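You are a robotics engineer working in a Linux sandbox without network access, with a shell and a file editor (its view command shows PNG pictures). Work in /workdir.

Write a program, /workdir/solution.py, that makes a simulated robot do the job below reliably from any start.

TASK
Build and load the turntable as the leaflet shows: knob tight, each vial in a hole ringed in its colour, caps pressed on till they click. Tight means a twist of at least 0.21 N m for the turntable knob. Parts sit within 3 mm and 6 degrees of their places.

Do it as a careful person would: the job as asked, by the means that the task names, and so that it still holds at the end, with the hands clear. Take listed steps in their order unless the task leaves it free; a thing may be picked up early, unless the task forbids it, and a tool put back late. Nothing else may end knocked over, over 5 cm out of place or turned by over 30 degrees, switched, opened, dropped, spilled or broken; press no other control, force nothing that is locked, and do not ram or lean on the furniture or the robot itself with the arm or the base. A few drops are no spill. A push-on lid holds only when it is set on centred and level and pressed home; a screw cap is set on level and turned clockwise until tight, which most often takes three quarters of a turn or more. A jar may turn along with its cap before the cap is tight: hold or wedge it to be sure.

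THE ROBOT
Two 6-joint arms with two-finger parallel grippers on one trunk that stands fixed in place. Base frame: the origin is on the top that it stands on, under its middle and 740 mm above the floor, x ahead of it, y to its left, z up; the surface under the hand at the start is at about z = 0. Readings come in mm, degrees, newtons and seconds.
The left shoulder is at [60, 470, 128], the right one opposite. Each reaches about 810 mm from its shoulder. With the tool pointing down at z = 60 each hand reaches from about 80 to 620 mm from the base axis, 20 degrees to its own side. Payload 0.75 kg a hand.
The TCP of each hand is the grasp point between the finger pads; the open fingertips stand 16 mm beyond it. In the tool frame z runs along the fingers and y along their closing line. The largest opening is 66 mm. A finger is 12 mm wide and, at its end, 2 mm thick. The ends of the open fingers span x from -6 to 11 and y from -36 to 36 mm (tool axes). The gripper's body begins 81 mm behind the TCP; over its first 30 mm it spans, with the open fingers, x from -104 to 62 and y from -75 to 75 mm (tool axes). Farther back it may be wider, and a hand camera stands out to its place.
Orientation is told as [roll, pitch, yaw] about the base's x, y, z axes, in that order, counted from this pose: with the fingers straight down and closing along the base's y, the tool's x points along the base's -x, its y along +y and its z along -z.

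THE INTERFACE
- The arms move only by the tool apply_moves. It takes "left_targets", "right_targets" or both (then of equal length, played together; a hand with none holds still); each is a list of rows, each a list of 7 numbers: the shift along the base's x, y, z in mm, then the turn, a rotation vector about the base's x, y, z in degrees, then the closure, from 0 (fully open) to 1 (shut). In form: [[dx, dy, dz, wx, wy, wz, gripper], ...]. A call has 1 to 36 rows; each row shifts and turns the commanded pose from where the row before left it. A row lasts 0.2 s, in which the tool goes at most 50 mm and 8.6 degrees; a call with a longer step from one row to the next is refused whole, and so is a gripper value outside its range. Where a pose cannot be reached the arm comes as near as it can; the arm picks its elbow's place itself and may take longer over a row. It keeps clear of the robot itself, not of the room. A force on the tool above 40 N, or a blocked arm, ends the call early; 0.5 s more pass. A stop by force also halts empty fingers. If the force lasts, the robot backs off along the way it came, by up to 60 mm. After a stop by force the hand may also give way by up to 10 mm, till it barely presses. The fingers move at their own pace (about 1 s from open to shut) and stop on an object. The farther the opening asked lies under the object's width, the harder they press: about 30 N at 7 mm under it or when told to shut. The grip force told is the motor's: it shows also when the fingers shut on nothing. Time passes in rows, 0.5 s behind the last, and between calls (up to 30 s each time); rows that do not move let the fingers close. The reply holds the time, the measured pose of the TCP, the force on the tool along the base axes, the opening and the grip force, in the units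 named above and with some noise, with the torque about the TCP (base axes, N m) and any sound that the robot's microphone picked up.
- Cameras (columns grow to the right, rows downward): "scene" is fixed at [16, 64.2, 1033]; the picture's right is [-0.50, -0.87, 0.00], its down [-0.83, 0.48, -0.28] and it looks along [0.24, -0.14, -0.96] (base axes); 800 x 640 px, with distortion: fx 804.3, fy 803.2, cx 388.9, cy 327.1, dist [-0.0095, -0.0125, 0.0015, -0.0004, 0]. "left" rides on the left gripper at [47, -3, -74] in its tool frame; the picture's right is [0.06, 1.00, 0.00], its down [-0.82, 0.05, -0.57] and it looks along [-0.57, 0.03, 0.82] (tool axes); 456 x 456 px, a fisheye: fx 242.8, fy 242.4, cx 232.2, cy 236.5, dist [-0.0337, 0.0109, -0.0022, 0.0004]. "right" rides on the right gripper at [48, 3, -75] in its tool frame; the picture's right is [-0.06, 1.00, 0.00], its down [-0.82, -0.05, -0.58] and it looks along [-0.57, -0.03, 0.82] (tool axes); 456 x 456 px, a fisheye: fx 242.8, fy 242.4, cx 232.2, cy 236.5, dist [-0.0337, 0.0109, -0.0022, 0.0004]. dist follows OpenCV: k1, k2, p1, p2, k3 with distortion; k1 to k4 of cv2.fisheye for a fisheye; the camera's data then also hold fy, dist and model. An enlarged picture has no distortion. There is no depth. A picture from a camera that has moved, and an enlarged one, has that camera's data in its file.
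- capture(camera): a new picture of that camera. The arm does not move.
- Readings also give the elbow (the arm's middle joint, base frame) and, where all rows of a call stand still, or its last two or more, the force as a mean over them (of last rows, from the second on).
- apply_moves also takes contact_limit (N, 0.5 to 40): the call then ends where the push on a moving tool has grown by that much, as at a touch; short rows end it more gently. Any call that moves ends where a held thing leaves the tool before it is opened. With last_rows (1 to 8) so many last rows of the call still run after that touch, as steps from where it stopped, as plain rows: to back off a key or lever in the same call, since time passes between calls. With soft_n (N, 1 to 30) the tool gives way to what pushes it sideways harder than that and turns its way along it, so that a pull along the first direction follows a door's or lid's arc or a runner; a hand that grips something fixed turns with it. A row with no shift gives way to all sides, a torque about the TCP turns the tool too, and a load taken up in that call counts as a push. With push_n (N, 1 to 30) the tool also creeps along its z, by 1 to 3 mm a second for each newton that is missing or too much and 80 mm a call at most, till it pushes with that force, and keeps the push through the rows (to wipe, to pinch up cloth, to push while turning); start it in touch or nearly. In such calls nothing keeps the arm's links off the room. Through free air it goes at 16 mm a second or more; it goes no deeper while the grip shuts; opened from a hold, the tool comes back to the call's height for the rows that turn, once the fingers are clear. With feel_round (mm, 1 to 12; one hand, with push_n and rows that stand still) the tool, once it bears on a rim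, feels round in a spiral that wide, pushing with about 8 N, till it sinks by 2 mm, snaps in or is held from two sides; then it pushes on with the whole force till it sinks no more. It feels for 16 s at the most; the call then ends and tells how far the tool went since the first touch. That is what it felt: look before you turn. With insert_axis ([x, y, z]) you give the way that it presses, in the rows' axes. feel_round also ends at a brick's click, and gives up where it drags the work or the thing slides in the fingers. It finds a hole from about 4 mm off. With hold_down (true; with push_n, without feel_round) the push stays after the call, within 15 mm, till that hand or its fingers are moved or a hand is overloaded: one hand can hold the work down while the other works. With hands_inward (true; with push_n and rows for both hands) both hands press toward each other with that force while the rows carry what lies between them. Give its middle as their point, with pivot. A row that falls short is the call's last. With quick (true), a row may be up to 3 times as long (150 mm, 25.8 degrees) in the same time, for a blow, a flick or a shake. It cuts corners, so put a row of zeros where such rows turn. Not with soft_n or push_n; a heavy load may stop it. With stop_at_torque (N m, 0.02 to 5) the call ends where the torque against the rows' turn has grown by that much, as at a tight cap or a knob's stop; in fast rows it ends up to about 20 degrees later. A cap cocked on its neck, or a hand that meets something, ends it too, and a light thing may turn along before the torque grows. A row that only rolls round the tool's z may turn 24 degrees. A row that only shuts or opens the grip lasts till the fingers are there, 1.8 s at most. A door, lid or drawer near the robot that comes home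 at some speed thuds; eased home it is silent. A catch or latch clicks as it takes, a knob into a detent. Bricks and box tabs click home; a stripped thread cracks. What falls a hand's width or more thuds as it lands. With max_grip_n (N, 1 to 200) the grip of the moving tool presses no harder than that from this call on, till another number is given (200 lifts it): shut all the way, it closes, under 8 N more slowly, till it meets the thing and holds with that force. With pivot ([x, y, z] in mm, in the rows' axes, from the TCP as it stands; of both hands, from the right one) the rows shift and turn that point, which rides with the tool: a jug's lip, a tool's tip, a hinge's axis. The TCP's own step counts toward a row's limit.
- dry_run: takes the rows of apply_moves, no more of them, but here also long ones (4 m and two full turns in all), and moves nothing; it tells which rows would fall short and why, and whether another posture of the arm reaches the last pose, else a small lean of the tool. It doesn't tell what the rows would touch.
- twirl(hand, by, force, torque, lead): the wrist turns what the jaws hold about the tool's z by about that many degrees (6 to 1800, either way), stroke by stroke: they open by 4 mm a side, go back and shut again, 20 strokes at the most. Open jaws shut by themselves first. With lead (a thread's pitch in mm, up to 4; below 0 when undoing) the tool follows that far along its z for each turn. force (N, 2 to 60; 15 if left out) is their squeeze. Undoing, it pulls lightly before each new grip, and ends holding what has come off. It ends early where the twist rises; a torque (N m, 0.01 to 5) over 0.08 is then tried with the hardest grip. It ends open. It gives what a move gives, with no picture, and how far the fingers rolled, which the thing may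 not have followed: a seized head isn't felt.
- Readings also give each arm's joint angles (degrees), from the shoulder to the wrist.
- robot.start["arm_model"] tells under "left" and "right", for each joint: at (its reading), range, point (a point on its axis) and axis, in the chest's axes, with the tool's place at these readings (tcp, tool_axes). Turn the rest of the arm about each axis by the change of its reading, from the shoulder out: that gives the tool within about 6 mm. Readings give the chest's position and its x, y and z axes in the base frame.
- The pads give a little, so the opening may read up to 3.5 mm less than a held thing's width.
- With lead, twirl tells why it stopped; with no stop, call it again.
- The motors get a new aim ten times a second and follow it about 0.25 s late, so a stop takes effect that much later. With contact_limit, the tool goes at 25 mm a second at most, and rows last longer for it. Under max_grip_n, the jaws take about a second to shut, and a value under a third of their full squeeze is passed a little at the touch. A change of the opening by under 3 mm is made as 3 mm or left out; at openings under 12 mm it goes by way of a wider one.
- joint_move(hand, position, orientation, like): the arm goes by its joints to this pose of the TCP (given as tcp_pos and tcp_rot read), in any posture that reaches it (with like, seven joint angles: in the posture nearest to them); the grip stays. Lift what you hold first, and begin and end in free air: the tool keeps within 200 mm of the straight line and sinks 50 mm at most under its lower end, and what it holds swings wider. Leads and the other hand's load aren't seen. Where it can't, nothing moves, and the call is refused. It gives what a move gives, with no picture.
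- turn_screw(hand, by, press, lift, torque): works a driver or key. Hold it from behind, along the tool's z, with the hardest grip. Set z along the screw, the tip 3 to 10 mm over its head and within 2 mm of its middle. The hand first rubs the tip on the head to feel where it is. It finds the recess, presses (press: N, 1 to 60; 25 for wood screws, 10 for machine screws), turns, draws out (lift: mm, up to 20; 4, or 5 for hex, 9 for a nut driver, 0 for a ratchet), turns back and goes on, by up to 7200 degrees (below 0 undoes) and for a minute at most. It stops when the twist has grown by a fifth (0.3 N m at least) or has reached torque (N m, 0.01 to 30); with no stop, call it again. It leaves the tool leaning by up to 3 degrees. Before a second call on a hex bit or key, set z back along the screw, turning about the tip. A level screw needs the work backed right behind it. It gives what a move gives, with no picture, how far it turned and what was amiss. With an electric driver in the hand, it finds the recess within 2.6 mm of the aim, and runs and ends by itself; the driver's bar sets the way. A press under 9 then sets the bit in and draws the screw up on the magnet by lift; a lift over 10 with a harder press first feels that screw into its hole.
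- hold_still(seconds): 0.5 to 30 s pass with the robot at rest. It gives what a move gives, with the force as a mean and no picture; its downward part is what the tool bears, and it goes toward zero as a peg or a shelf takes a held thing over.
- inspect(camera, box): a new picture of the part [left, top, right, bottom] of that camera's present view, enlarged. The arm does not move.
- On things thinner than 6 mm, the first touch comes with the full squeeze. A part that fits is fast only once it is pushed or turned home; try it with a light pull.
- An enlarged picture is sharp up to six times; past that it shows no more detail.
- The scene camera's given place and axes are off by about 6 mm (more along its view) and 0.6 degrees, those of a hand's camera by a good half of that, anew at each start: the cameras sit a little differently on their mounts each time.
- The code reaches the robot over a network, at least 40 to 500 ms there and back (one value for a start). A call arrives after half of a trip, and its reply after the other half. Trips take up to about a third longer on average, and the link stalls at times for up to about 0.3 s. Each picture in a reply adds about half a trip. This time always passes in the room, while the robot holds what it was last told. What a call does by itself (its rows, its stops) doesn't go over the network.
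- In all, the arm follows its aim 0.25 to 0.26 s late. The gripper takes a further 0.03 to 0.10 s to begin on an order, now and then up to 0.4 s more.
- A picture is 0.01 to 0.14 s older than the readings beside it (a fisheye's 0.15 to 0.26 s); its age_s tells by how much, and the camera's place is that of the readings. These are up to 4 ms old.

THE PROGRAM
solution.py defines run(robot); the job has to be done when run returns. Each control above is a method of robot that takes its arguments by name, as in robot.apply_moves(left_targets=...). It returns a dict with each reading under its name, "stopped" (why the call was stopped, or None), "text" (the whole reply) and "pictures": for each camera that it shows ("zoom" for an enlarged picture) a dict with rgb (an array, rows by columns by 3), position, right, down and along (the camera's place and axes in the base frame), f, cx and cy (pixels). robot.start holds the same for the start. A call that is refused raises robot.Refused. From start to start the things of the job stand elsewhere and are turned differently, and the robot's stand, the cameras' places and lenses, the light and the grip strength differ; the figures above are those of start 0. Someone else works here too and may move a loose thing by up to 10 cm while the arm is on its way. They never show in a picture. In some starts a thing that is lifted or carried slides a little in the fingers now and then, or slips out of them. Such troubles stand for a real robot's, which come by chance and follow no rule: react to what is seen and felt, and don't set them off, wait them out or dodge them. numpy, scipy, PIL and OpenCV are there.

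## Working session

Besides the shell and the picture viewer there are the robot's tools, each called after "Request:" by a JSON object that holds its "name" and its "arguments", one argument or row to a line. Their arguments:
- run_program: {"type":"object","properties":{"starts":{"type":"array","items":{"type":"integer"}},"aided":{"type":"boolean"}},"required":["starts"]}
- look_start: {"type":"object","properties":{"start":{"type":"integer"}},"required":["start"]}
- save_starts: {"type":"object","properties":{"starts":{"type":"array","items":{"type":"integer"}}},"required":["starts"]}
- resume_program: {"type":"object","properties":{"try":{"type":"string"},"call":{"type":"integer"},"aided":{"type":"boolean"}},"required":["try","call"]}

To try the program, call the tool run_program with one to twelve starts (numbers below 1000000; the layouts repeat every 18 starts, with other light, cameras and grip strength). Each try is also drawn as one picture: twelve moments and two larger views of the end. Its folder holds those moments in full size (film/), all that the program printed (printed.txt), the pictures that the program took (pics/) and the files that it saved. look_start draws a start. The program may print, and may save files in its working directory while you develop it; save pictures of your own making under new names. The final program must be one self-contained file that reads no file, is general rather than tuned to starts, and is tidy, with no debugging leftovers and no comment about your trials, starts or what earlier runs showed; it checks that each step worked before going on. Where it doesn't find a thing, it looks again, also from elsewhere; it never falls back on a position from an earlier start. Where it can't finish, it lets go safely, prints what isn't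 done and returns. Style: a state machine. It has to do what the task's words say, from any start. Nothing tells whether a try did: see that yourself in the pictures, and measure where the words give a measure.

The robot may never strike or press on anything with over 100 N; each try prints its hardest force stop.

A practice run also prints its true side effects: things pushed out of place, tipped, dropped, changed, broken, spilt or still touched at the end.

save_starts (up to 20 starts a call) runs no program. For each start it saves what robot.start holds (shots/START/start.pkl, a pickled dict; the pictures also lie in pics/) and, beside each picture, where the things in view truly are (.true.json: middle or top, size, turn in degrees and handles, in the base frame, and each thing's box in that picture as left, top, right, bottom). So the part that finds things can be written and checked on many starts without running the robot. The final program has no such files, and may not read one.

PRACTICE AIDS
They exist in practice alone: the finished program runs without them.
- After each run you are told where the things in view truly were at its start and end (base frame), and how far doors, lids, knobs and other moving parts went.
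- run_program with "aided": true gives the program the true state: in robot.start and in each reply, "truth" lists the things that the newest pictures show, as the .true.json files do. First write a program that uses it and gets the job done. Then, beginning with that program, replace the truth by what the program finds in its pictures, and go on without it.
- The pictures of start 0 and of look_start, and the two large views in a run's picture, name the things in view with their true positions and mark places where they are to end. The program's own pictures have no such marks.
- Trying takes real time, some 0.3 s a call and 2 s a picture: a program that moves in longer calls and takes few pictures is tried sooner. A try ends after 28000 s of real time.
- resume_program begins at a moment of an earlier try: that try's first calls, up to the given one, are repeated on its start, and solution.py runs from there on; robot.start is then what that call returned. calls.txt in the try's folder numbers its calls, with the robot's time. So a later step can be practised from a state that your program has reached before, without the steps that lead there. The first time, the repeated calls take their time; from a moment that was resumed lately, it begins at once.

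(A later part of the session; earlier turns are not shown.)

Request:
{"name": "run_program", "arguments": {
  "starts": [9],
  "aided": true
}}

```text
start 9: the program ran to its end; ended at 5 s after 12 calls; force stops 0; side effects: none; picture: runs/002_start9/film.png
truly, at the start (base frame, mm): turntable base middle [310.0, -17.0, 35.0], turned 104.0 degrees; brass spacer middle [114.0, 60.0, 8.0], turned -151.0 degrees; brass spacer middle [121.0, 112.0, 8.0], turned 144.0 degrees; brass spacer middle [118.0, -52.0, 8.0], turned -78.0 degrees; hole plate middle [359.0, 244.0, 9.0], turned 88.0 degrees; blue banded vial middle [475.0, 53.0, 23.0], turned -123.0 degrees; orange banded vial middle [445.0, 108.0, 23.0], turned 168.0 degrees; green banded vial middle [379.0, -424.0, 23.0], turned -108.0 degrees; orange banded vial middle [150.0, -159.0, 23.0], turned 129.0 degrees; green banded vial middle [156.0, -115.0, 23.0], turned 141.0 degrees; blue banded vial middle [311.0, -201.0, 23.0], turned -4.0 degrees; turntable knob middle [231.0, 135.0, 8.0], turned -147.0 degrees; snap cap middle [261.0, -374.0, 6.0], turned -57.0 degrees; snap cap middle [556.0, -245.0, 6.0], turned -51.0 degrees; snap cap middle [318.0, -251.0, 6.0], turned 137.0 degrees; snap cap middle [156.0, -247.0, 6.0], turned -27.0 degrees
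truly, at the end (base frame, mm): turntable base middle [310.0, -17.0, 35.0], turned 104.0 degrees; brass spacer middle [114.0, 60.0, 8.0], turned -151.0 degrees; brass spacer middle [121.0, 112.0, 8.0], turned 144.0 degrees; brass spacer middle [118.0, -52.0, 8.0], turned -78.0 degrees; hole plate middle [359.0, 244.0, 9.0], turned 88.0 degrees; blue banded vial middle [475.0, 53.0, 23.0], turned -123.0 degrees; orange banded vial middle [445.0, 108.0, 23.0], turned 168.0 degrees; green banded vial middle [379.0, -424.0, 23.0], turned -108.0 degrees; orange banded vial middle [150.0, -159.0, 23.0], turned 129.0 degrees; green banded vial middle [156.0, -115.0, 23.0], turned 141.0 degrees; blue banded vial middle [311.0, -201.0, 23.0], turned -4.0 degrees; turntable knob middle [231.0, 135.0, 8.0], turned -147.0 degrees; snap cap middle [261.0, -374.0, 6.0], turned -57.0 degrees; snap cap middle [556.0, -245.0, 6.0], turned -51.0 degrees; snap cap middle [318.0, -251.0, 6.0], turned 137.0 degrees; snap cap middle [156.0, -247.0, 6.0], turned -27.0 degrees
 137.0, 'tilt': 0, 'foot_top_z': [0.0, 13.0]}
{'name': 'snap cap', 'centre': [156.0, -247.0, 6.0], 'size': [20.0, 20.0, 13.0], 'yaw': -27.0, 'tilt': 0, 'foot_top_z': [0.0, 13.0]}
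[332, 271, 472, 411] {'position': array([-139.5,   24.8, 1051.7]), 'right': array([-0.0419, -0.9991,  0.    ]), 'down': array([-0.9042,  0.0379, -0.4254]), 'along': array([ 0.425 , -0.0178, -0.905 ]), 'f': 2973.5, 'cx': 339.9, 'cy': 256.7, 'age_s': 0.049, 'rgb': (640, 800, 3)} None
[330, 430, 390, 490] {'position': array([-139.5,   24.8, 1051.7]), 'right': array([-0.0419, -0.9991,  0.    ]), 'down': array([-0.9042,  0.0379, -0.4254]), 'along': array([ 0.425 , -0.0178, -0.905 ]), 'f': 6943.8, 'cx': 707.8, 'cy': -1097.9, 'age_s': 0.039, 'rgb': (640, 800, 3)} None
[183, 257, 323, 397] {'position': array([-139.5,   24.8, 1051.7]), 'right': array([-0.0419, -0.9991,  0.    ]), 'down': array([-0.9042,  0.0379, -0.4254]), 'along': array([ 0.425 , -0.0178, -0.905 ]), 'f': 2970.0, 'cx': 1019.9, 'cy': 320.9, 'age_s': 0.039, 'rgb': (640, 800, 3)} None
[329, 233, 389, 293] {'position': array([-139.5,   24.8, 1051.7]), 'right': array([-0.0419, -0.9991,  0.    ]), 'down': array([-0.9042,  0.0379, -0.4254]), 'along': array([ 0.425 , -0.0178, -0.905 ]), 'f': 6934.1, 'cx': 718.5, 'cy': 1003.8, 'age_s': 0.087, 'rgb': (640, 800, 3)} None
[299, 248, 359, 308] {'position': array([-139.5,   24.8, 1051.7]), 'right': array([-0.0419, -0.9991,  0.    ]), 'down': array([-0.9042,  0.0379, -0.4254]), 'along': array([ 0.425 , -0.0178, -0.905 ]), 'f': 6934.1, 'cx': 1037.7, 'cy': 843.3, 'age_s': 0.077, 'rgb': (640, 800, 3)} None
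[598, 270, 658, 330] {'position': array([-139.5,   24.8, 1051.7]), 'right': array([-0.0419, -0.9991,  0.    ]), 'down': array([-0.9042,  0.0379, -0.4254]), 'along': array([ 0.425 , -0.0178, -0.905 ]), 'f': 6914.7, 'cx': -2144.0, 'cy': 610.4, 'age_s': 0.078, 'rgb': (640, 800, 3)} None
[284, 364, 344, 424] {'position': array([-139.5,   24.8, 1051.7]), 'right': array([-0.0419, -0.9991,  0.    ]), 'down': array([-0.9042,  0.0379, -0.4254]), 'along': array([ 0.425 , -0.0178, -0.905 ]), 'f': 6934.1, 'cx': 1197.2, 'cy': -392.7, 'age_s': 0.068, 'rgb': (640, 800, 3)} None
[580, 336, 640, 396] {'position': array([-139.5,   24.8, 1051.7]), 'right': array([-0.0419, -0.9991,  0.    ]), 'down': array([-0.9042,  0.0379, -0.4254]), 'along': array([ 0.425 , -0.0178, -0.905 ]), 'f': 6924.4, 'cx': -1954.3, 'cy': -93.2, 'age_s': 0.058, 'rgb': (640, 800, 3)} None
5.31 times; it has an f, cx and cy of its own
```

```bash
cd /workdir; ls -R runs | head -60; cat runs/002_start9/calls.txt; head -c 1500 runs/002_start9/printed.txt
```

```text
runs:
002_start9

runs/002_start9:
calls.txt
film
film.png
pics
printed.txt
solution.py

runs/002_start9/film:
00_0s.png
01_0s.png
02_0s.png
03_0s.png
04_0s.png
05_0s.png
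06_5s.png
07_5s.png
08_5s.png
09_5s.png
10_5s.png
11_5s.png

runs/002_start9/pics:
000_left.json
000_left.png
000_right.json
000_right.png
000_scene.json
000_scene.png
001_zoom.json
001_zoom.png
002_zoom.json
002_zoom.png
003_zoom.json
003_zoom.png
004_zoom.json
004_zoom.png
005_zoom.json
005_zoom.png
006_zoom.json
006_zoom.png
007_zoom.json
007_zoom.png
008_zoom.json
008_zoom.png
009_zoom.json
009_zoom.png
010_zoom.json
010_zoom.png
011_zoom.json
011_zoom.png
012_zoom.json
012_zoom.png
1 0.2 s inspect
2 0.6 s inspect
3 1.0 s inspect
4 1.3 s inspect
5 1.7 s inspect
6 2.1 s inspect
7 2.5 s inspect
8 2.9 s inspect
9 3.3 s inspect
10 3.7 s inspect
11 4.1 s inspect
12 4.5 s inspect
dict_keys(['stopped', 'text', 't', 'left_tcp_pos', 'left_tcp_rot', 'left_contact_force', 'left_wrist_torque', 'left_finger_gap', 'left_grasp_force', 'left_joint angles', 'left_elbow', 'right_tcp_pos', 'right_tcp_rot', 'right_contact_force', 'right_wrist_torque', 'right_finger_gap', 'right_grasp_force', 'right_joint angles', 'right_elbow', 'chest position', 'chest axes', 'truth', 'pictures', 'arm_model'])
['Refused', '_answer', '_n', 'start']
{'name': 'turntable base', 'centre': [310.0, -17.0, 35.0], 'size': [164.0, 164.0, 69.0], 'yaw': 104.0, 'tilt': 0, 'foot_top_z': [0.0, 69.0]}
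{'name': 'brass spacer', 'centre': [114.0, 60.0, 8.0], 'size': [14.0, 14.0, 16.0], 'yaw': -151.0, 'tilt': 0, 'foot_top_z': [0.0, 16.0]}
{'name': 'brass spacer', 'centre': [121.0, 112.0, 8.0], 'size': [14.0, 14.0, 16.0], 'yaw': 144.0, 'tilt': 0, 'foot_top_z': [0.0, 16.0]}
{'name': 'brass spacer', 'centre': [118.0, -52.0, 8.0], 'size': [14.0, 14.0, 16.0], 'yaw': -78.0, 'tilt': 0, 'foot_top_z': [0.0, 16.0]}
{'name': 'hole plate', 'centre': [359.0, 244.0, 9.0], 'size': [164.0, 164.0, 18.0], 'yaw': 88.0, 'tilt': 0, 'foot_top_z': [0.0, 18.0]}
{'name': 'blue banded vial', 'centre': [475.0, 53.0, 23.0], 'size': [21.0, 21.0, 45.0], 'yaw': -123.0, 'tilt': 0, 'foot_top_z': [0.0, 45.0]}
{'name': 'orange banded vial', 'centre': [445.0, 108.0, 23.0], 'size': [21.0, 21.0, 45.0], 'yaw': 168.0, 'tilt': 0, 'foot_top_z': [0.0, 45.0]}
{'name': 'green banded vial', 'centre': [379.0, -424.0, 23.0], 'size': [21.0, 21.0, 45
```

```bash
cd /workdir; cat > mont.py <<'EOF'
import cv2, numpy as np, sys
def mont(files,out,cols=2,w=None,label=True):
    ims=[cv2.imread(f) if isinstance(f,str) else f for f in files]
    if w: ims=[cv2.resize(i,(w,int(i.shape[0]*w/i.shape[1])),interpolation=cv2.INTER_AREA if w<i.shape[1] else cv2.INTER_CUBIC) for i in ims]
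    H=max(i.shape[0] for i in ims); W=max(i.shape[1] for i in ims)
    rows=(len(ims)+cols-1)//cols
    o=np.zeros((rows*H,cols*W,3),np.uint8)
    for k,i in enumerate(ims):
        o[k//cols*H:k//cols*H+i.shape[0],k%cols*W:k%cols*W+i.shape[1]]=i
        if label and isinstance(files[k],str): cv2.putText(o,files[k].split('/')[-1][:-4],(k%cols*W+3,k//cols*H+14),0,0.5,(0,255,255),1)
    cv2.imwrite(out,o)
if __name__=='__main__':
    mont(sys.argv[4:],sys.argv[1],int(sys.argv[2]),int(sys.argv[3]) or None)
EOF
R=runs/002_start9/pics; python3 mont.py v/a.png 2 0 $R/009_zoom.png $R/010_zoom.png $R/011_zoom.png $R/012_zoom.png;  python3 mont.py v/b.png 3 600 $R/00[1-8]_zoom.png
```

```text
(no output)
```

View /workdir/v/a.png

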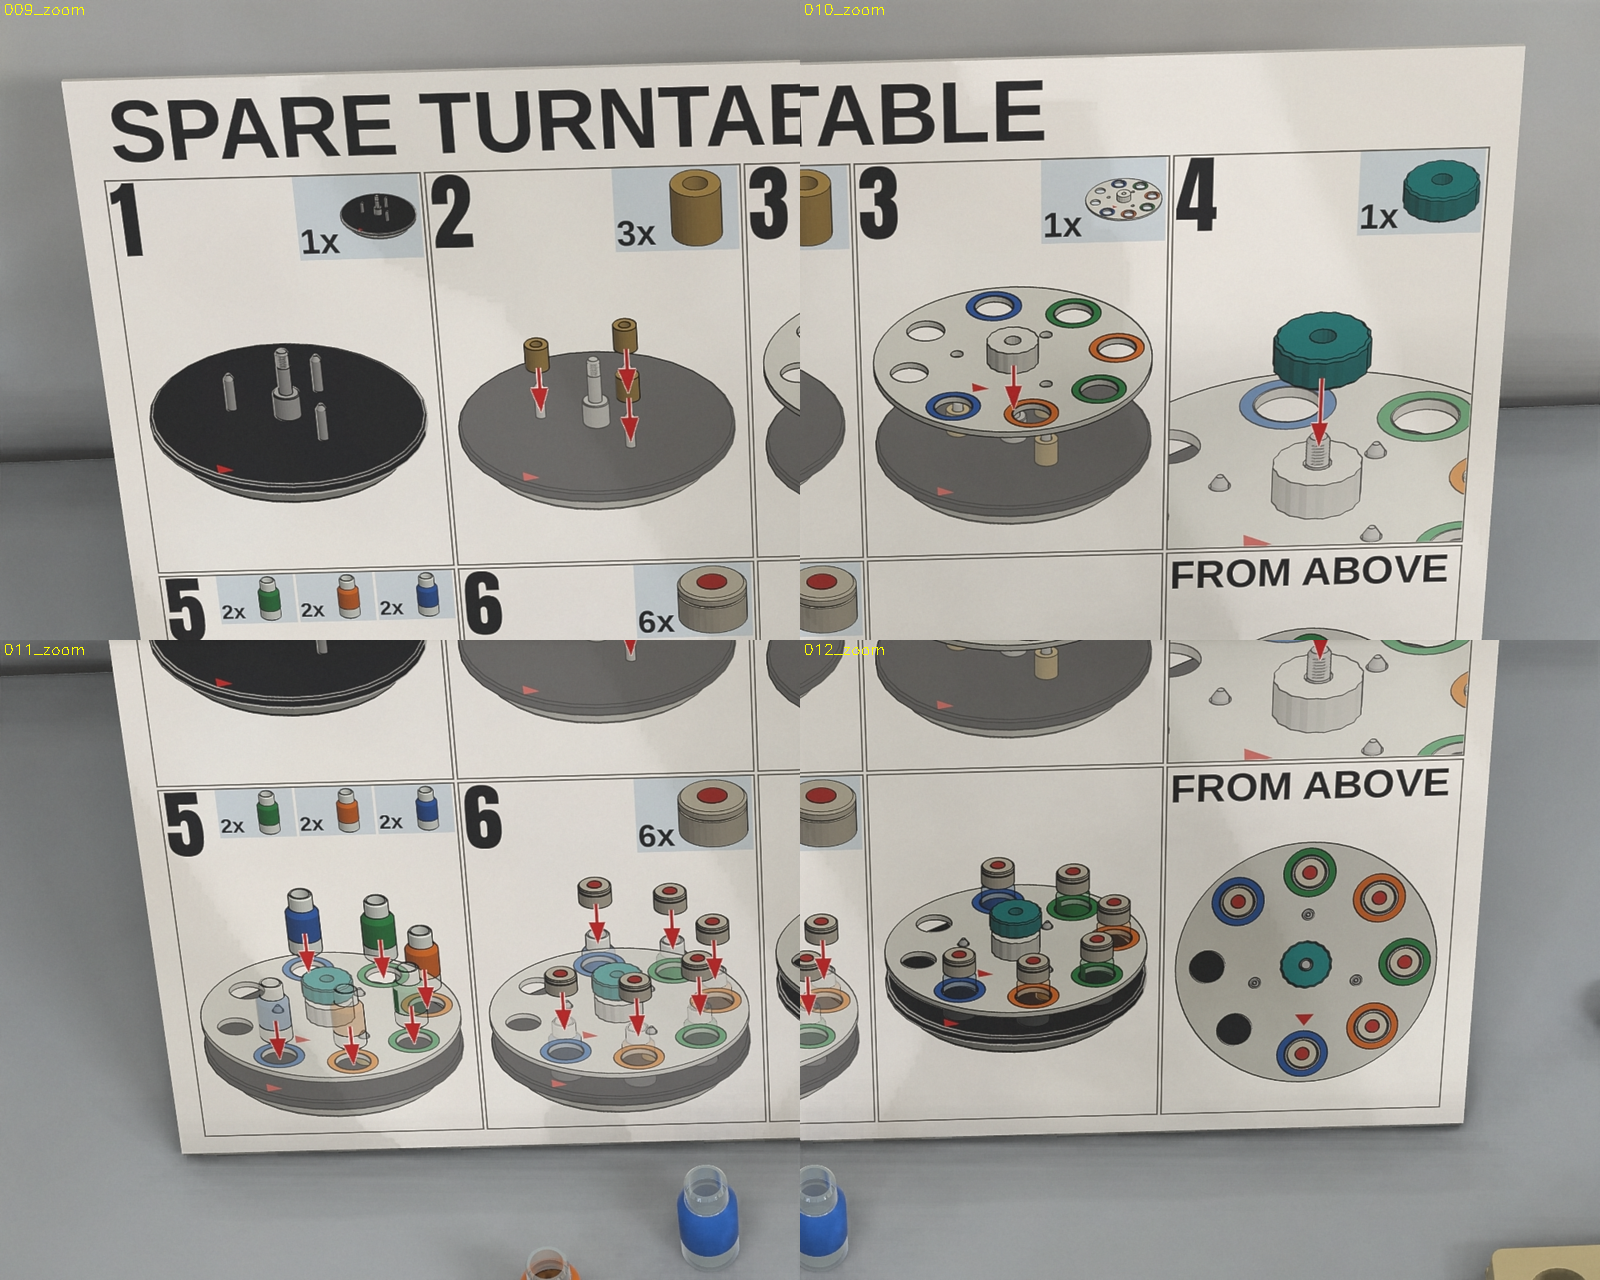

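View /workdir/v/b.png

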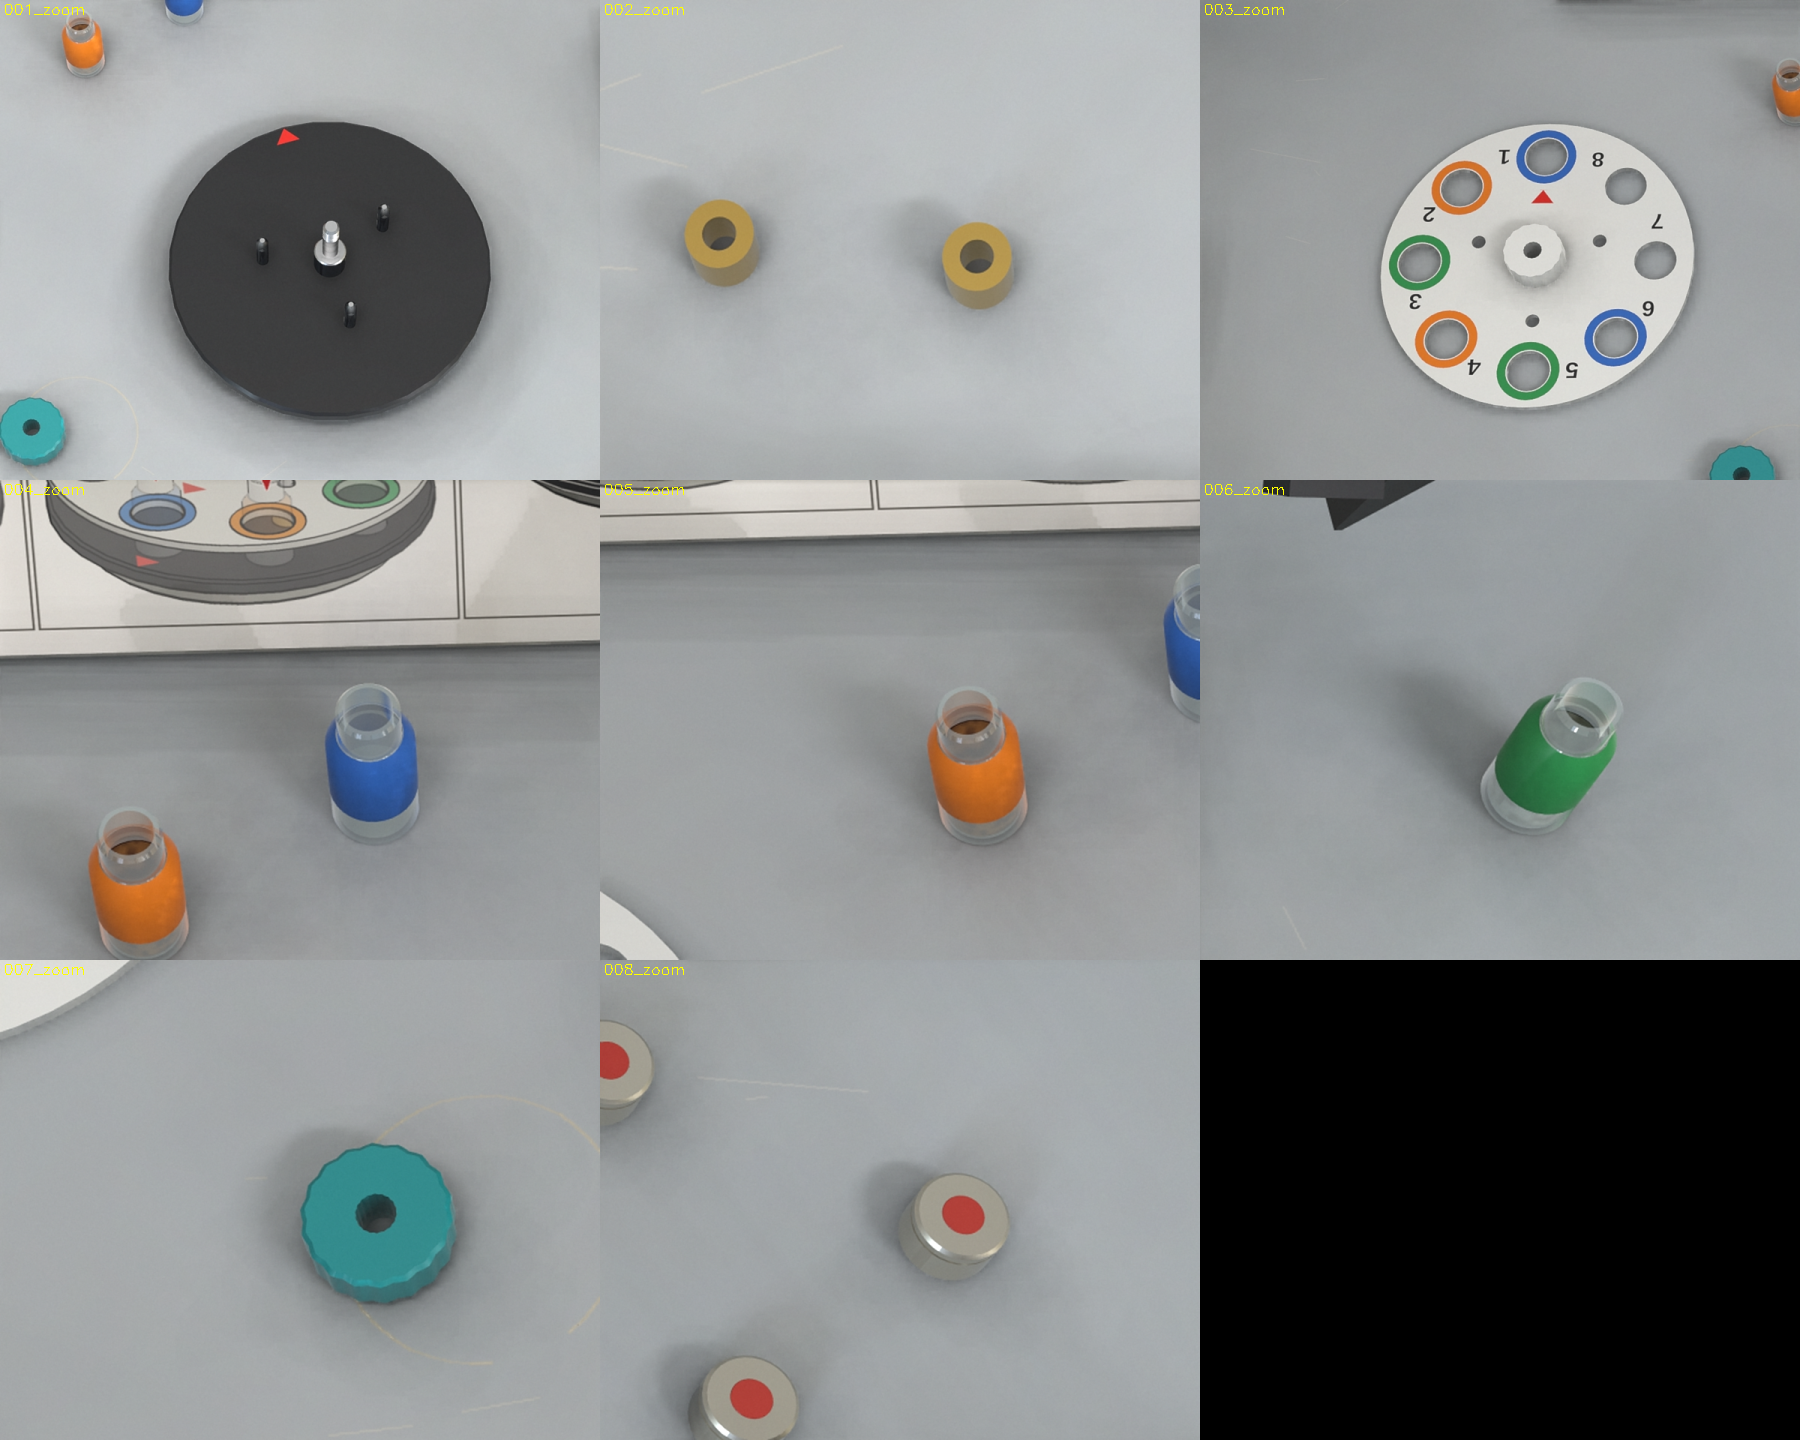

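```bash
cd /workdir; cat > solution.py <<'EOF'
import numpy as np, cv2, pickle, time, os
from scipy.spatial.transform import Rotation as Rot
def run(robot):
    print(os.getcwd())
    st=robot.start
    T={t['name']:np.array(t['centre']) for t in st['truth']}
    cmd={h:[np.array(st[h+'_tcp_pos']),Rot.from_euler('xyz',st[h+'_tcp_rot'],degrees=True)] for h in ('left','right')}
    def go(h,p,rpy=(0,0,0),g=0,step=40,hold=0,**kw):
        R=Rot.from_euler('xyz',rpy,degrees=True)
        d=np.array(p)-cmd[h][0]; w=(R*cmd[h][1].inv()).as_rotvec(degrees=True)
        n=int(max(1,np.ceil(np.linalg.norm(d)/step),np.ceil(np.linalg.norm(w)/8)))
        rows=[[*map(float,d/n),*map(float,w/n),g]]*n+[[0,0,0,0,0,0,g]]*hold
        t0=time.time()
        r=robot.apply_moves(**{h+'_targets':rows},**kw)
        cmd[h]=[np.array(p,float),R]
        print('go',h,p,rpy,'->',r[h+'_tcp_pos'],r[h+'_tcp_rot'],r[h+'_contact_force'],r['t'],r['stopped'],list(r['pictures']),round(time.time()-t0,2))
        return r
    b=T['turntable base']; pl=T['hole plate']
    r=go('right',[b[0],b[1],180]); print(r['text'])
    robot.capture(camera='right')
    r=go('right',[b[0],b[1],120])
    robot.capture(camera='right')
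    t0=time.time()
    r=robot.inspect(camera='right',box=[0,0,456,456]); print(time.time()-t0, r['text'],r.keys())
    r=robot.inspect(camera='right',box=[150,100,310,260])
    r=go('right',[b[0],b[1],120],g=1,hold=5)
    r=robot.inspect(camera='right',box=[150,180,310,340])
    t0=time.time()
    r=robot.capture(camera='right'); print(time.time()-t0,r['text'],r.keys())
    for k in range(6):
        go('right',[b[0]+k+1,b[1],120],g=1)
    for k in range(6):
        go('right',[b[0]+5-k,b[1],120],g=1)
    r=robot.hold_still(seconds=2); print(r['text'])
    r=go('left',[pl[0],pl[1],220])
    r=go('left',[pl[0],pl[1],90])
    robot.capture(camera='left')
    r=robot.inspect(camera='left',box=[0,0,456,456])
    r=robot.dry_run(left_targets=[[0,-400,0,0,0,0,0]]); print(r)
EOF
```

```text
(no output)
```

Request:
{"name": "run_program", "arguments": {
  "starts": [9],
  "aided": true
}}

```text
start 9: the program ran to its end; ended at 27 s after 27 calls; force stops 0; side effects: none; picture: runs/003_start9/film.png
truly, at the start (base frame, mm): turntable base middle [310.0, -17.0, 35.0], turned 104.0 degrees; brass spacer middle [114.0, 60.0, 8.0], turned -151.0 degrees; brass spacer middle [121.0, 112.0, 8.0], turned 144.0 degrees; brass spacer middle [118.0, -52.0, 8.0], turned -78.0 degrees; hole plate middle [359.0, 244.0, 9.0], turned 88.0 degrees; blue banded vial middle [475.0, 53.0, 23.0], turned -123.0 degrees; orange banded vial middle [445.0, 108.0, 23.0], turned 168.0 degrees; green banded vial middle [379.0, -424.0, 23.0], turned -108.0 degrees; orange banded vial middle [150.0, -159.0, 23.0], turned 129.0 degrees; green banded vial middle [156.0, -115.0, 23.0], turned 141.0 degrees; blue banded vial middle [311.0, -201.0, 23.0], turned -4.0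 degrees; turntable knob middle [231.0, 135.0, 8.0], turned -147.0 degrees; snap cap middle [261.0, -374.0, 6.0], turned -57.0 degrees; snap cap middle [556.0, -245.0, 6.0], turned -51.0 degrees; snap cap middle [318.0, -251.0, 6.0], turned 137.0 degrees; snap cap middle [156.0, -247.0, 6.0], turned -27.0 degrees
truly, at the end (base frame, mm): turntable base middle [370.0, -57.0, 35.0], turned 104.0 degrees; brass spacer middle [114.0, 60.0, 8.0], turned -151.0 degrees; brass spacer middle [121.0, 112.0, 8.0], turned 144.0 degrees; brass spacer middle [118.0, -52.0, 8.0], turned -78.0 degrees; hole plate middle [359.0, 244.0, 9.0], turned 88.0 degrees; blue banded vial middle [475.0, 53.0, 23.0], turned -123.0 degrees; orange banded vial middle [445.0, 108.0, 23.0], turned 168.0 degrees; green banded vial middle [379.0, -424.0, 23.0], turned -108.0 degrees; orange banded vial middle [150.0, -159.0, 23.0], turned 129.0 degrees; green banded vial middle [156.0, -115.0, 23.0], turned 141.0 degrees; blue banded vial middle [311.0, -201.0, 23.0], turned -4.0 degrees; turntable knob middle [231.0, 135.0, 8.0], turned -147.0 degrees; snap cap middle [261.0, -374.0, 6.0], turned -57.0 degrees; snap cap middle [556.0, -245.0, 6.0], turned -51.0 degrees; snap cap middle [318.0, -251.0, 6.0], turned 137.0 degrees; snap cap middle [156.0, -247.0, 6.0], turned -27.0 degrees
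y 205.0 mm and 0.0 degrees; no clear posture reaches the last pose from here)', 'left hand would fall short': 'row 1 (row 1: the arm would meet the other arm; short by 205.0 mm and 0.0 degrees; no clear posture reaches the last pose from here)', 'truth': [{'name': 'turntable base', 'centre': [370.0, -57.0, 35.0], 'size': [164.0, 164.0, 69.0], 'yaw': 104.0, 'tilt': 0, 'foot_top_z': [0.0, 69.0]}, {'name': 'brass spacer', 'centre': [114.0, 60.0, 8.0], 'size': [14.0, 14.0, 16.0], 'yaw': -151.0, 'tilt': 0, 'foot_top_z': [0.0, 16.0]}, {'name': 'brass spacer', 'centre': [121.0, 112.0, 8.0], 'size': [14.0, 14.0, 16.0], 'yaw': 144.0, 'tilt': 0, 'foot_top_z': [0.0, 16.0]}, {'name': 'brass spacer', 'centre': [118.0, -52.0, 8.0], 'size': [14.0, 14.0, 16.0], 'yaw': -78.0, 'tilt': 0, 'foot_top_z': [0.0, 16.0]}, {'name': 'hole plate', 'centre': [359.0, 244.0, 9.0], 'size': [164.0, 164.0, 18.0], 'yaw': 88.0, 'tilt': 0, 'foot_top_z': [0.0, 18.0]}, {'name': 'blue banded vial', 'centre': [475.0, 53.0, 23.0], 'size': [21.0, 21.0, 45.0], 'yaw': -123.0, 'tilt': 0, 'foot_top_z': [0.0, 45.0]}, {'name': 'orange banded vial', 'centre': [445.0, 108.0, 23.0], 'size': [21.0, 21.0, 45.0], 'yaw': 168.0, 'tilt': 0, 'foot_top_z': [0.0, 45.0]}, {'name': 'green banded vial', 'centre': [379.0, -424.0, 23.0], 'size': [21.0, 21.0, 45.0], 'yaw': -108.0, 'tilt': 0, 'foot_top_z': [0.0, 45.0]}, {'name': 'orange banded vial', 'centre': [150.0, -159.0, 23.0], 'size': [21.0, 21.0, 45.0], 'yaw': 129.0, 'tilt': 0, 'foot_top_z': [0.0, 45.0]}, {'name': 'green banded vial', 'centre': [156.0, -115.0, 23.0], 'size': [21.0, 21.0, 45.0], 'yaw': 141.0, 'tilt': 0, 'foot_top_z': [0.0, 45.0]}, {'name': 'blue banded vial', 'centre': [311.0, -201.0, 23.0], 'size': [21.0, 21.0, 45.0], 'yaw': -4.0, 'tilt': 0, 'foot_top_z': [0.0, 45.0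]}, {'name': 'turntable knob', 'centre': [231.0, 135.0, 8.0], 'size': [32.0, 30.0, 16.0], 'yaw': -147.0, 'tilt': 0, 'foot_top_z': [0.0, 16.0]}, {'name': 'snap cap', 'centre': [261.0, -374.0, 6.0], 'size': [20.0, 20.0, 13.0], 'yaw': -57.0, 'tilt': 0, 'foot_top_z': [0.0, 13.0]}, {'name': 'snap cap', 'centre': [556.0, -245.0, 6.0], 'size': [20.0, 20.0, 13.0], 'yaw': -51.0, 'tilt': 0, 'foot_top_z': [0.0, 13.0]}, {'name': 'snap cap', 'centre': [318.0, -251.0, 6.0], 'size': [20.0, 20.0, 13.0], 'yaw': 137.0, 'tilt': 0, 'foot_top_z': [0.0, 13.0]}, {'name': 'snap cap', 'centre': [156.0, -247.0, 6.0], 'size': [20.0, 20.0, 13.0], 'yaw': -27.0, 'tilt': 0, 'foot_top_z': [0.0, 13.0]}], 'pictures': {}}
```

```bash
cd /workdir; R=$(ls -d runs/* | tail -1); cat $R/printed.txt; ls $R $R/pics | grep -v json
```

```text
/workdir/runs/003_start9
go right [np.float64(310.0), np.float64(-17.0), 180] (0, 0, 0) -> [308.0, -19.8, 178.2] [-0.5, -0.1, 0.2] [-3.2, -4.4, -1.8] 2.1 None [] 0.52
t: 2.1
left_tcp_pos: [395.5, 470.7, 245.3]
left_tcp_rot: [0.0, 0.8, 0.0]
left_contact_force: [0.6, 0.2, 0.5]
left_wrist_torque: [0.01, 0.08, -0.02]
left_finger_gap: 66.1
left_grasp_force: 0.0
left_joint angles: [-0.1, -3.9, 0.0, 91.3, 0.0, 93.5, -0.2]
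left_elbow: [99.1, 469.9, 431.0]
right_tcp_pos: [308.0, -19.8, 178.2]
right_tcp_rot: [-0.5, -0.1, 0.2]
right_contact_force: [-3.2, -4.4, -1.8]
right_wrist_torque: [0.05, 0.02, -0.01]
right_finger_gap: 66.1
right_grasp_force: 0.0
right_joint angles: [61.3, 34.1, 0.0, 49.3, -0.3, 97.1, 61.0]
right_elbow: [164.1, -279.0, 343.0]
right joints allow a turn about the tool's z of: [110.0, -230.0]
chest position: [-0.0, -0.0, 128.1]
chest axes: [[1.0, 0.0, 0.0], [0.0, 1.0, 0.0], [0.0, 0.0, 1.0]]
go right [np.float64(310.0), np.float64(-17.0), 120] (0, 0, 0) -> [308.6, -18.7, 115.8] [-0.8, 0.1, 0.0] [0.8, 2.2, -0.1] 3.6 None [] 0.36
0.7559771537780762 0.44 times; it has an f, cx and cy of its own dict_keys(['stopped', 'text', '0.44 times; it has an f, cx and cy of its own', 'truth', 'pictures'])
go right [np.float64(310.0), np.float64(-17.0), 120] (0, 0, 0) -> [308.4, -18.9, 112.5] [-0.7, 0.1, -0.1] [1.4, 3.7, 0.0] 7.5 None [] 0.56
0.6036975383758545 taken dict_keys(['stopped', 'text', 'taken', 'truth', 'pictures'])
go right [np.float64(311.0), np.float64(-17.0), 120] (0, 0, 0) -> [308.3, -19.0, 112.5] [-0.7, 0.1, 0.0] [-0.6, 0.1, 1.1] 9.2 None [] 0.27
go right [np.float64(312.0), np.float64(-17.0), 120] (0, 0, 0) -> [309.1, -19.4, 112.5] [-0.7, 0.1, 0.0] [-1.7, -1.7, -1.0] 10.2 None [] 0.23
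go right [np.float64(313.0), np.float64(-17.0), 120] (0, 0, 0) -> [310.2, -19.0, 114.4] [-0.5, -0.1, 0.0] [-0.8, -3.0, -1.3] 11.2 None [] 0.24
go right [np.float64(314.0), np.float64(-17.0), 120] (0, 0, 0) -> [311.1, -19.3, 114.8] [-0.5, -0.1, 0.0] [-2.0, -3.5, -1.8] 12.1 None [] 0.24
go right [np.float64(315.0), np.float64(-17.0), 120] (0, 0, 0) -> [312.2, -18.7, 116.6] [-0.3, -0.2, 0.0] [-1.7, -3.4, -1.6] 13.1 None [] 0.25
go right [np.float64(316.0), np.float64(-17.0), 120] (0, 0, 0) -> [313.0, -18.5, 117.6] [-0.2, -0.2, 0.0] [-2.0, -3.9, -1.4] 14.0 None [] 2.73
go right [np.float64(315.0), np.float64(-17.0), 120] (0, 0, 0) -> [313.6, -17.8, 117.1] [-0.1, -0.3, 0.0] [1.6, 1.6, 0.4] 15.0 None [] 0.23
go right [np.float64(314.0), np.float64(-17.0), 120] (0, 0, 0) -> [313.6, -17.9, 116.9] [-0.1, -0.3, 0.0] [-0.9, 0.4, 0.7] 15.9 None [] 0.24
go right [np.float64(313.0), np.float64(-17.0), 120] (0, 0, 0) -> [313.5, -18.0, 116.6] [-0.2, -0.2, 0.0] [1.1, 1.7, 0.8] 16.9 None [] 0.23
go right [np.float64(312.0), np.float64(-17.0), 120] (0, 0, 0) -> [313.5, -18.0, 116.7] [-0.2, -0.2, -0.1] [0.8, 1.2, 1.4] 17.9 None [] 0.26
go right [np.float64(311.0), np.float64(-17.0), 120] (0, 0, 0) -> [312.4, -19.2, 114.7] [-0.5, -0.1, -0.1] [1.9, 1.5, 1.0] 18.8 None [] 0.25
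go right [np.float64(310.0), np.float64(-17.0), 120] (0, 0, 0) -> [311.3, -18.9, 113.5] [-0.6, 0.0, -0.1] [2.2, 2.9, 0.5] 19.8 None [] 0.51
t: 22.5
left_tcp_pos: [395.7, 470.7, 245.2]
left_tcp_rot: [0.0, 0.8, 0.0]
left_contact_force: [-0.3, 0.3, 0.9]
left_mean force: [0.08, 0.01, 0.09]
left_wrist_torque: [-0.01, 0.04, 0.01]
left_finger_gap: 66.1
left_grasp_force: 0.1
left_joint angles: [-0.1, -3.9, 0.0, 91.4, 0.0, 93.4, -0.2]
left_elbow: [99.1, 469.9, 431.0]
right_tcp_pos: [311.1, -19.0, 113.4]
right_tcp_rot: [-0.6, 0.0, 0.0]
right_contact_force: [1.3, 2.5, 1.0]
right_mean force: [1.66, 2.72, 0.78]
right_wrist_torque: [-0.07, 0.03, 0.0]
right_finger_gap: 0.0
right_grasp_force: 25.8
right_joint angles: [61.0, 34.6, 0.0, 60.7, -0.2, 85.2, 61.0]
right_elbow: [166.0, -277.8, 341.0]
chest position: [-0.0, -0.0, 128.1]
chest axes: [[1.0, 0.0, 0.0], [0.0, 1.0, 0.0], [0.0, 0.0, 1.0]]
go left [np.float64(359.0), np.float64(244.0), 220] (0, 0, 0) -> [355.3, 247.3, 220.4] [0.5, 0.2, -0.2] [-2.2, 1.3, -1.3] 24.5 None [] 0.44
go left [np.float64(359.0), np.float64(244.0), 90] (0, 0, 0) -> [358.8, 246.2, 94.1] [0.0, -0.6, 0.1] [0.9, -0.1, 1.7] 26.0 None [] 0.67
{'stopped': None, 'text': 'left hand would fall short: row 1 (row 1: the arm would meet the other arm; short by 205.0 mm and 0.0 degrees; no clear posture reaches the last pose from here)', 'left hand would fall short': 'row 1 (row 1: the arm would meet the other arm; short by 205.0 mm and 0.0 degrees; no clear posture reaches the last pose from here)', 'truth': [{'name': 'turntable base', 'centre': [370.0, -57.0, 35.0], 'size': [164.0, 164.0, 69.0], 'yaw': 104.0, 'tilt': 0, 'foot_top_z': [0.0, 69.0]}, {'name': 'brass spacer', 'centre': [114.0, 60.0, 8.0], 'size': [14.0, 14.0, 16.0], 'yaw': -151.0, 'tilt': 0, 'foot_top_z': [0.0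, 16.0]}, {'name': 'brass spacer', 'centre': [121.0, 112.0, 8.0], 'size': [14.0, 14.0, 16.0], 'yaw': 144.0, 'tilt': 0, 'foot_top_z': [0.0, 16.0]}, {'name': 'brass spacer', 'centre': [118.0, -52.0, 8.0], 'size': [14.0, 14.0, 16.0], 'yaw': -78.0, 'tilt': 0, 'foot_top_z': [0.0, 16.0]}, {'name': 'hole plate', 'centre': [359.0, 244.0, 9.0], 'size': [164.0, 164.0, 18.0], 'yaw': 88.0, 'tilt': 0, 'foot_top_z': [0.0, 18.0]}, {'name': 'blue banded vial', 'centre': [475.0, 53.0, 23.0], 'size': [21.0, 21.0, 45.0], 'yaw': -123.0, 'tilt': 0, 'foot_top_z': [0.0, 45.0]}, {'name': 'orange banded vial', 'centre': [445.0, 108.0, 23.0], 'size': [21.0, 21.0, 45.0], 'yaw': 168.0, 'tilt': 0, 'foot_top_z': [0.0, 45.0]}, {'name': 'green banded vial', 'centre': [379.0, -424.0, 23.0], 'size': [21.0, 21.0, 45.0], 'yaw': -108.0, 'tilt': 0, 'foot_top_z': [0.0, 45.0]}, {'name': 'orange banded vial', 'centre': [150.0, -159.0, 23.0], 'size': [21.0, 21.0, 45.0], 'yaw': 129.0, 'tilt': 0, 'foot_top_z': [0.0, 45.0]}, {'name': 'green banded vial', 'centre': [156.0, -115.0, 23.0], 'size': [21.0, 21.0, 45.0], 'yaw': 141.0, 'tilt': 0, 'foot_top_z': [0.0, 45.0]}, {'name': 'blue banded vial', 'centre': [311.0, -201.0, 23.0], 'size': [21.0, 21.0, 45.0], 'yaw': -4.0, 'tilt': 0, 'foot_top_z': [0.0, 45.0]}, {'name': 'turntable knob', 'centre': [231.0, 135.0, 8.0], 'size': [32.0, 30.0, 16.0], 'yaw': -147.0, 'tilt': 0, 'foot_top_z': [0.0, 16.0]}, {'name': 'snap cap', 'centre': [261.0, -374.0, 6.0], 'size': [20.0, 20.0, 13.0], 'yaw': -57.0, 'tilt': 0, 'foot_top_z': [0.0, 13.0]}, {'name': 'snap cap', 'centre': [556.0, -245.0, 6.0], 'size': [20.0, 20.0, 13.0], 'yaw': -51.0, 'tilt': 0, 'foot_top_z': [0.0, 13.0]}, {'name': 'snap cap', 'centre': [318.0, -251.0, 6.0], 'size': [20.0, 20.0, 13.0], 'yaw': 137.0, 'tilt': 0, 'foot_top_z':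 [0.0, 13.0]}, {'name': 'snap cap', 'centre': [156.0, -247.0, 6.0], 'size': [20.0, 20.0, 13.0], 'yaw': -27.0, 'tilt': 0, 'foot_top_z': [0.0, 13.0]}], 'pictures': {}}
runs/003_start9:
calls.txt
film
film.png
pics
printed.txt
solution.py

runs/003_start9/pics:
000_left.png
000_right.png
000_scene.png
002_right.png
004_right.png
005_zoom.png
006_zoom.png
009_zoom.png
010_right.png
029_left.png
030_zoom.png
```

```bash
cd /workdir; R=runs/003_start9/pics; python3 mont.py v/a.png 3 640 $R/002_right.png $R/004_right.png $R/005_zoom.png $R/006_zoom.png $R/009_zoom.png $R/010_right.png $R/029_left.png $R/030_zoom.png; for i in 004_right 005_zoom 006_zoom 009_zoom; do cat $R/$i.json; echo; done
```

```text
{"position": [258.6, -15.3, 190.5], "right": [0.0585, 0.9982, -0.0141], "down": [0.8168, -0.0397, 0.5755], "along": [0.5739, -0.0451, -0.8177], "f": 242.8, "cx": 232.2, "cy": 236.5, "fy": 242.4, "dist": [-0.0337, 0.0109, -0.0022, 0.0004], "model": "fisheye", "age_s": 0.214}
{"position": [258.6, -15.4, 190.4], "right": [0.0585, 0.9982, -0.0142], "down": [0.8168, -0.0396, 0.5755], "along": [0.5739, -0.0451, -0.8177], "f": 106.3, "cx": 227.8, "cy": 227.8, "age_s": 0.185}
{"position": [258.6, -15.4, 190.4], "right": [0.0584, 0.9982, -0.0142], "down": [0.8168, -0.0396, 0.5755], "along": [0.5739, -0.0452, -0.8177], "f": 580.5, "cx": 234.8, "cy": 393.6, "age_s": 0.208}
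{"position": [258.3, -15.5, 188.0], "right": [0.0592, 0.9982, -0.0138], "down": [0.8168, -0.0405, 0.5756], "along": [0.5739, -0.0453, -0.8176], "f": 616.5, "cx": 234.5, "cy": 156.5, "age_s": 0.199}
```

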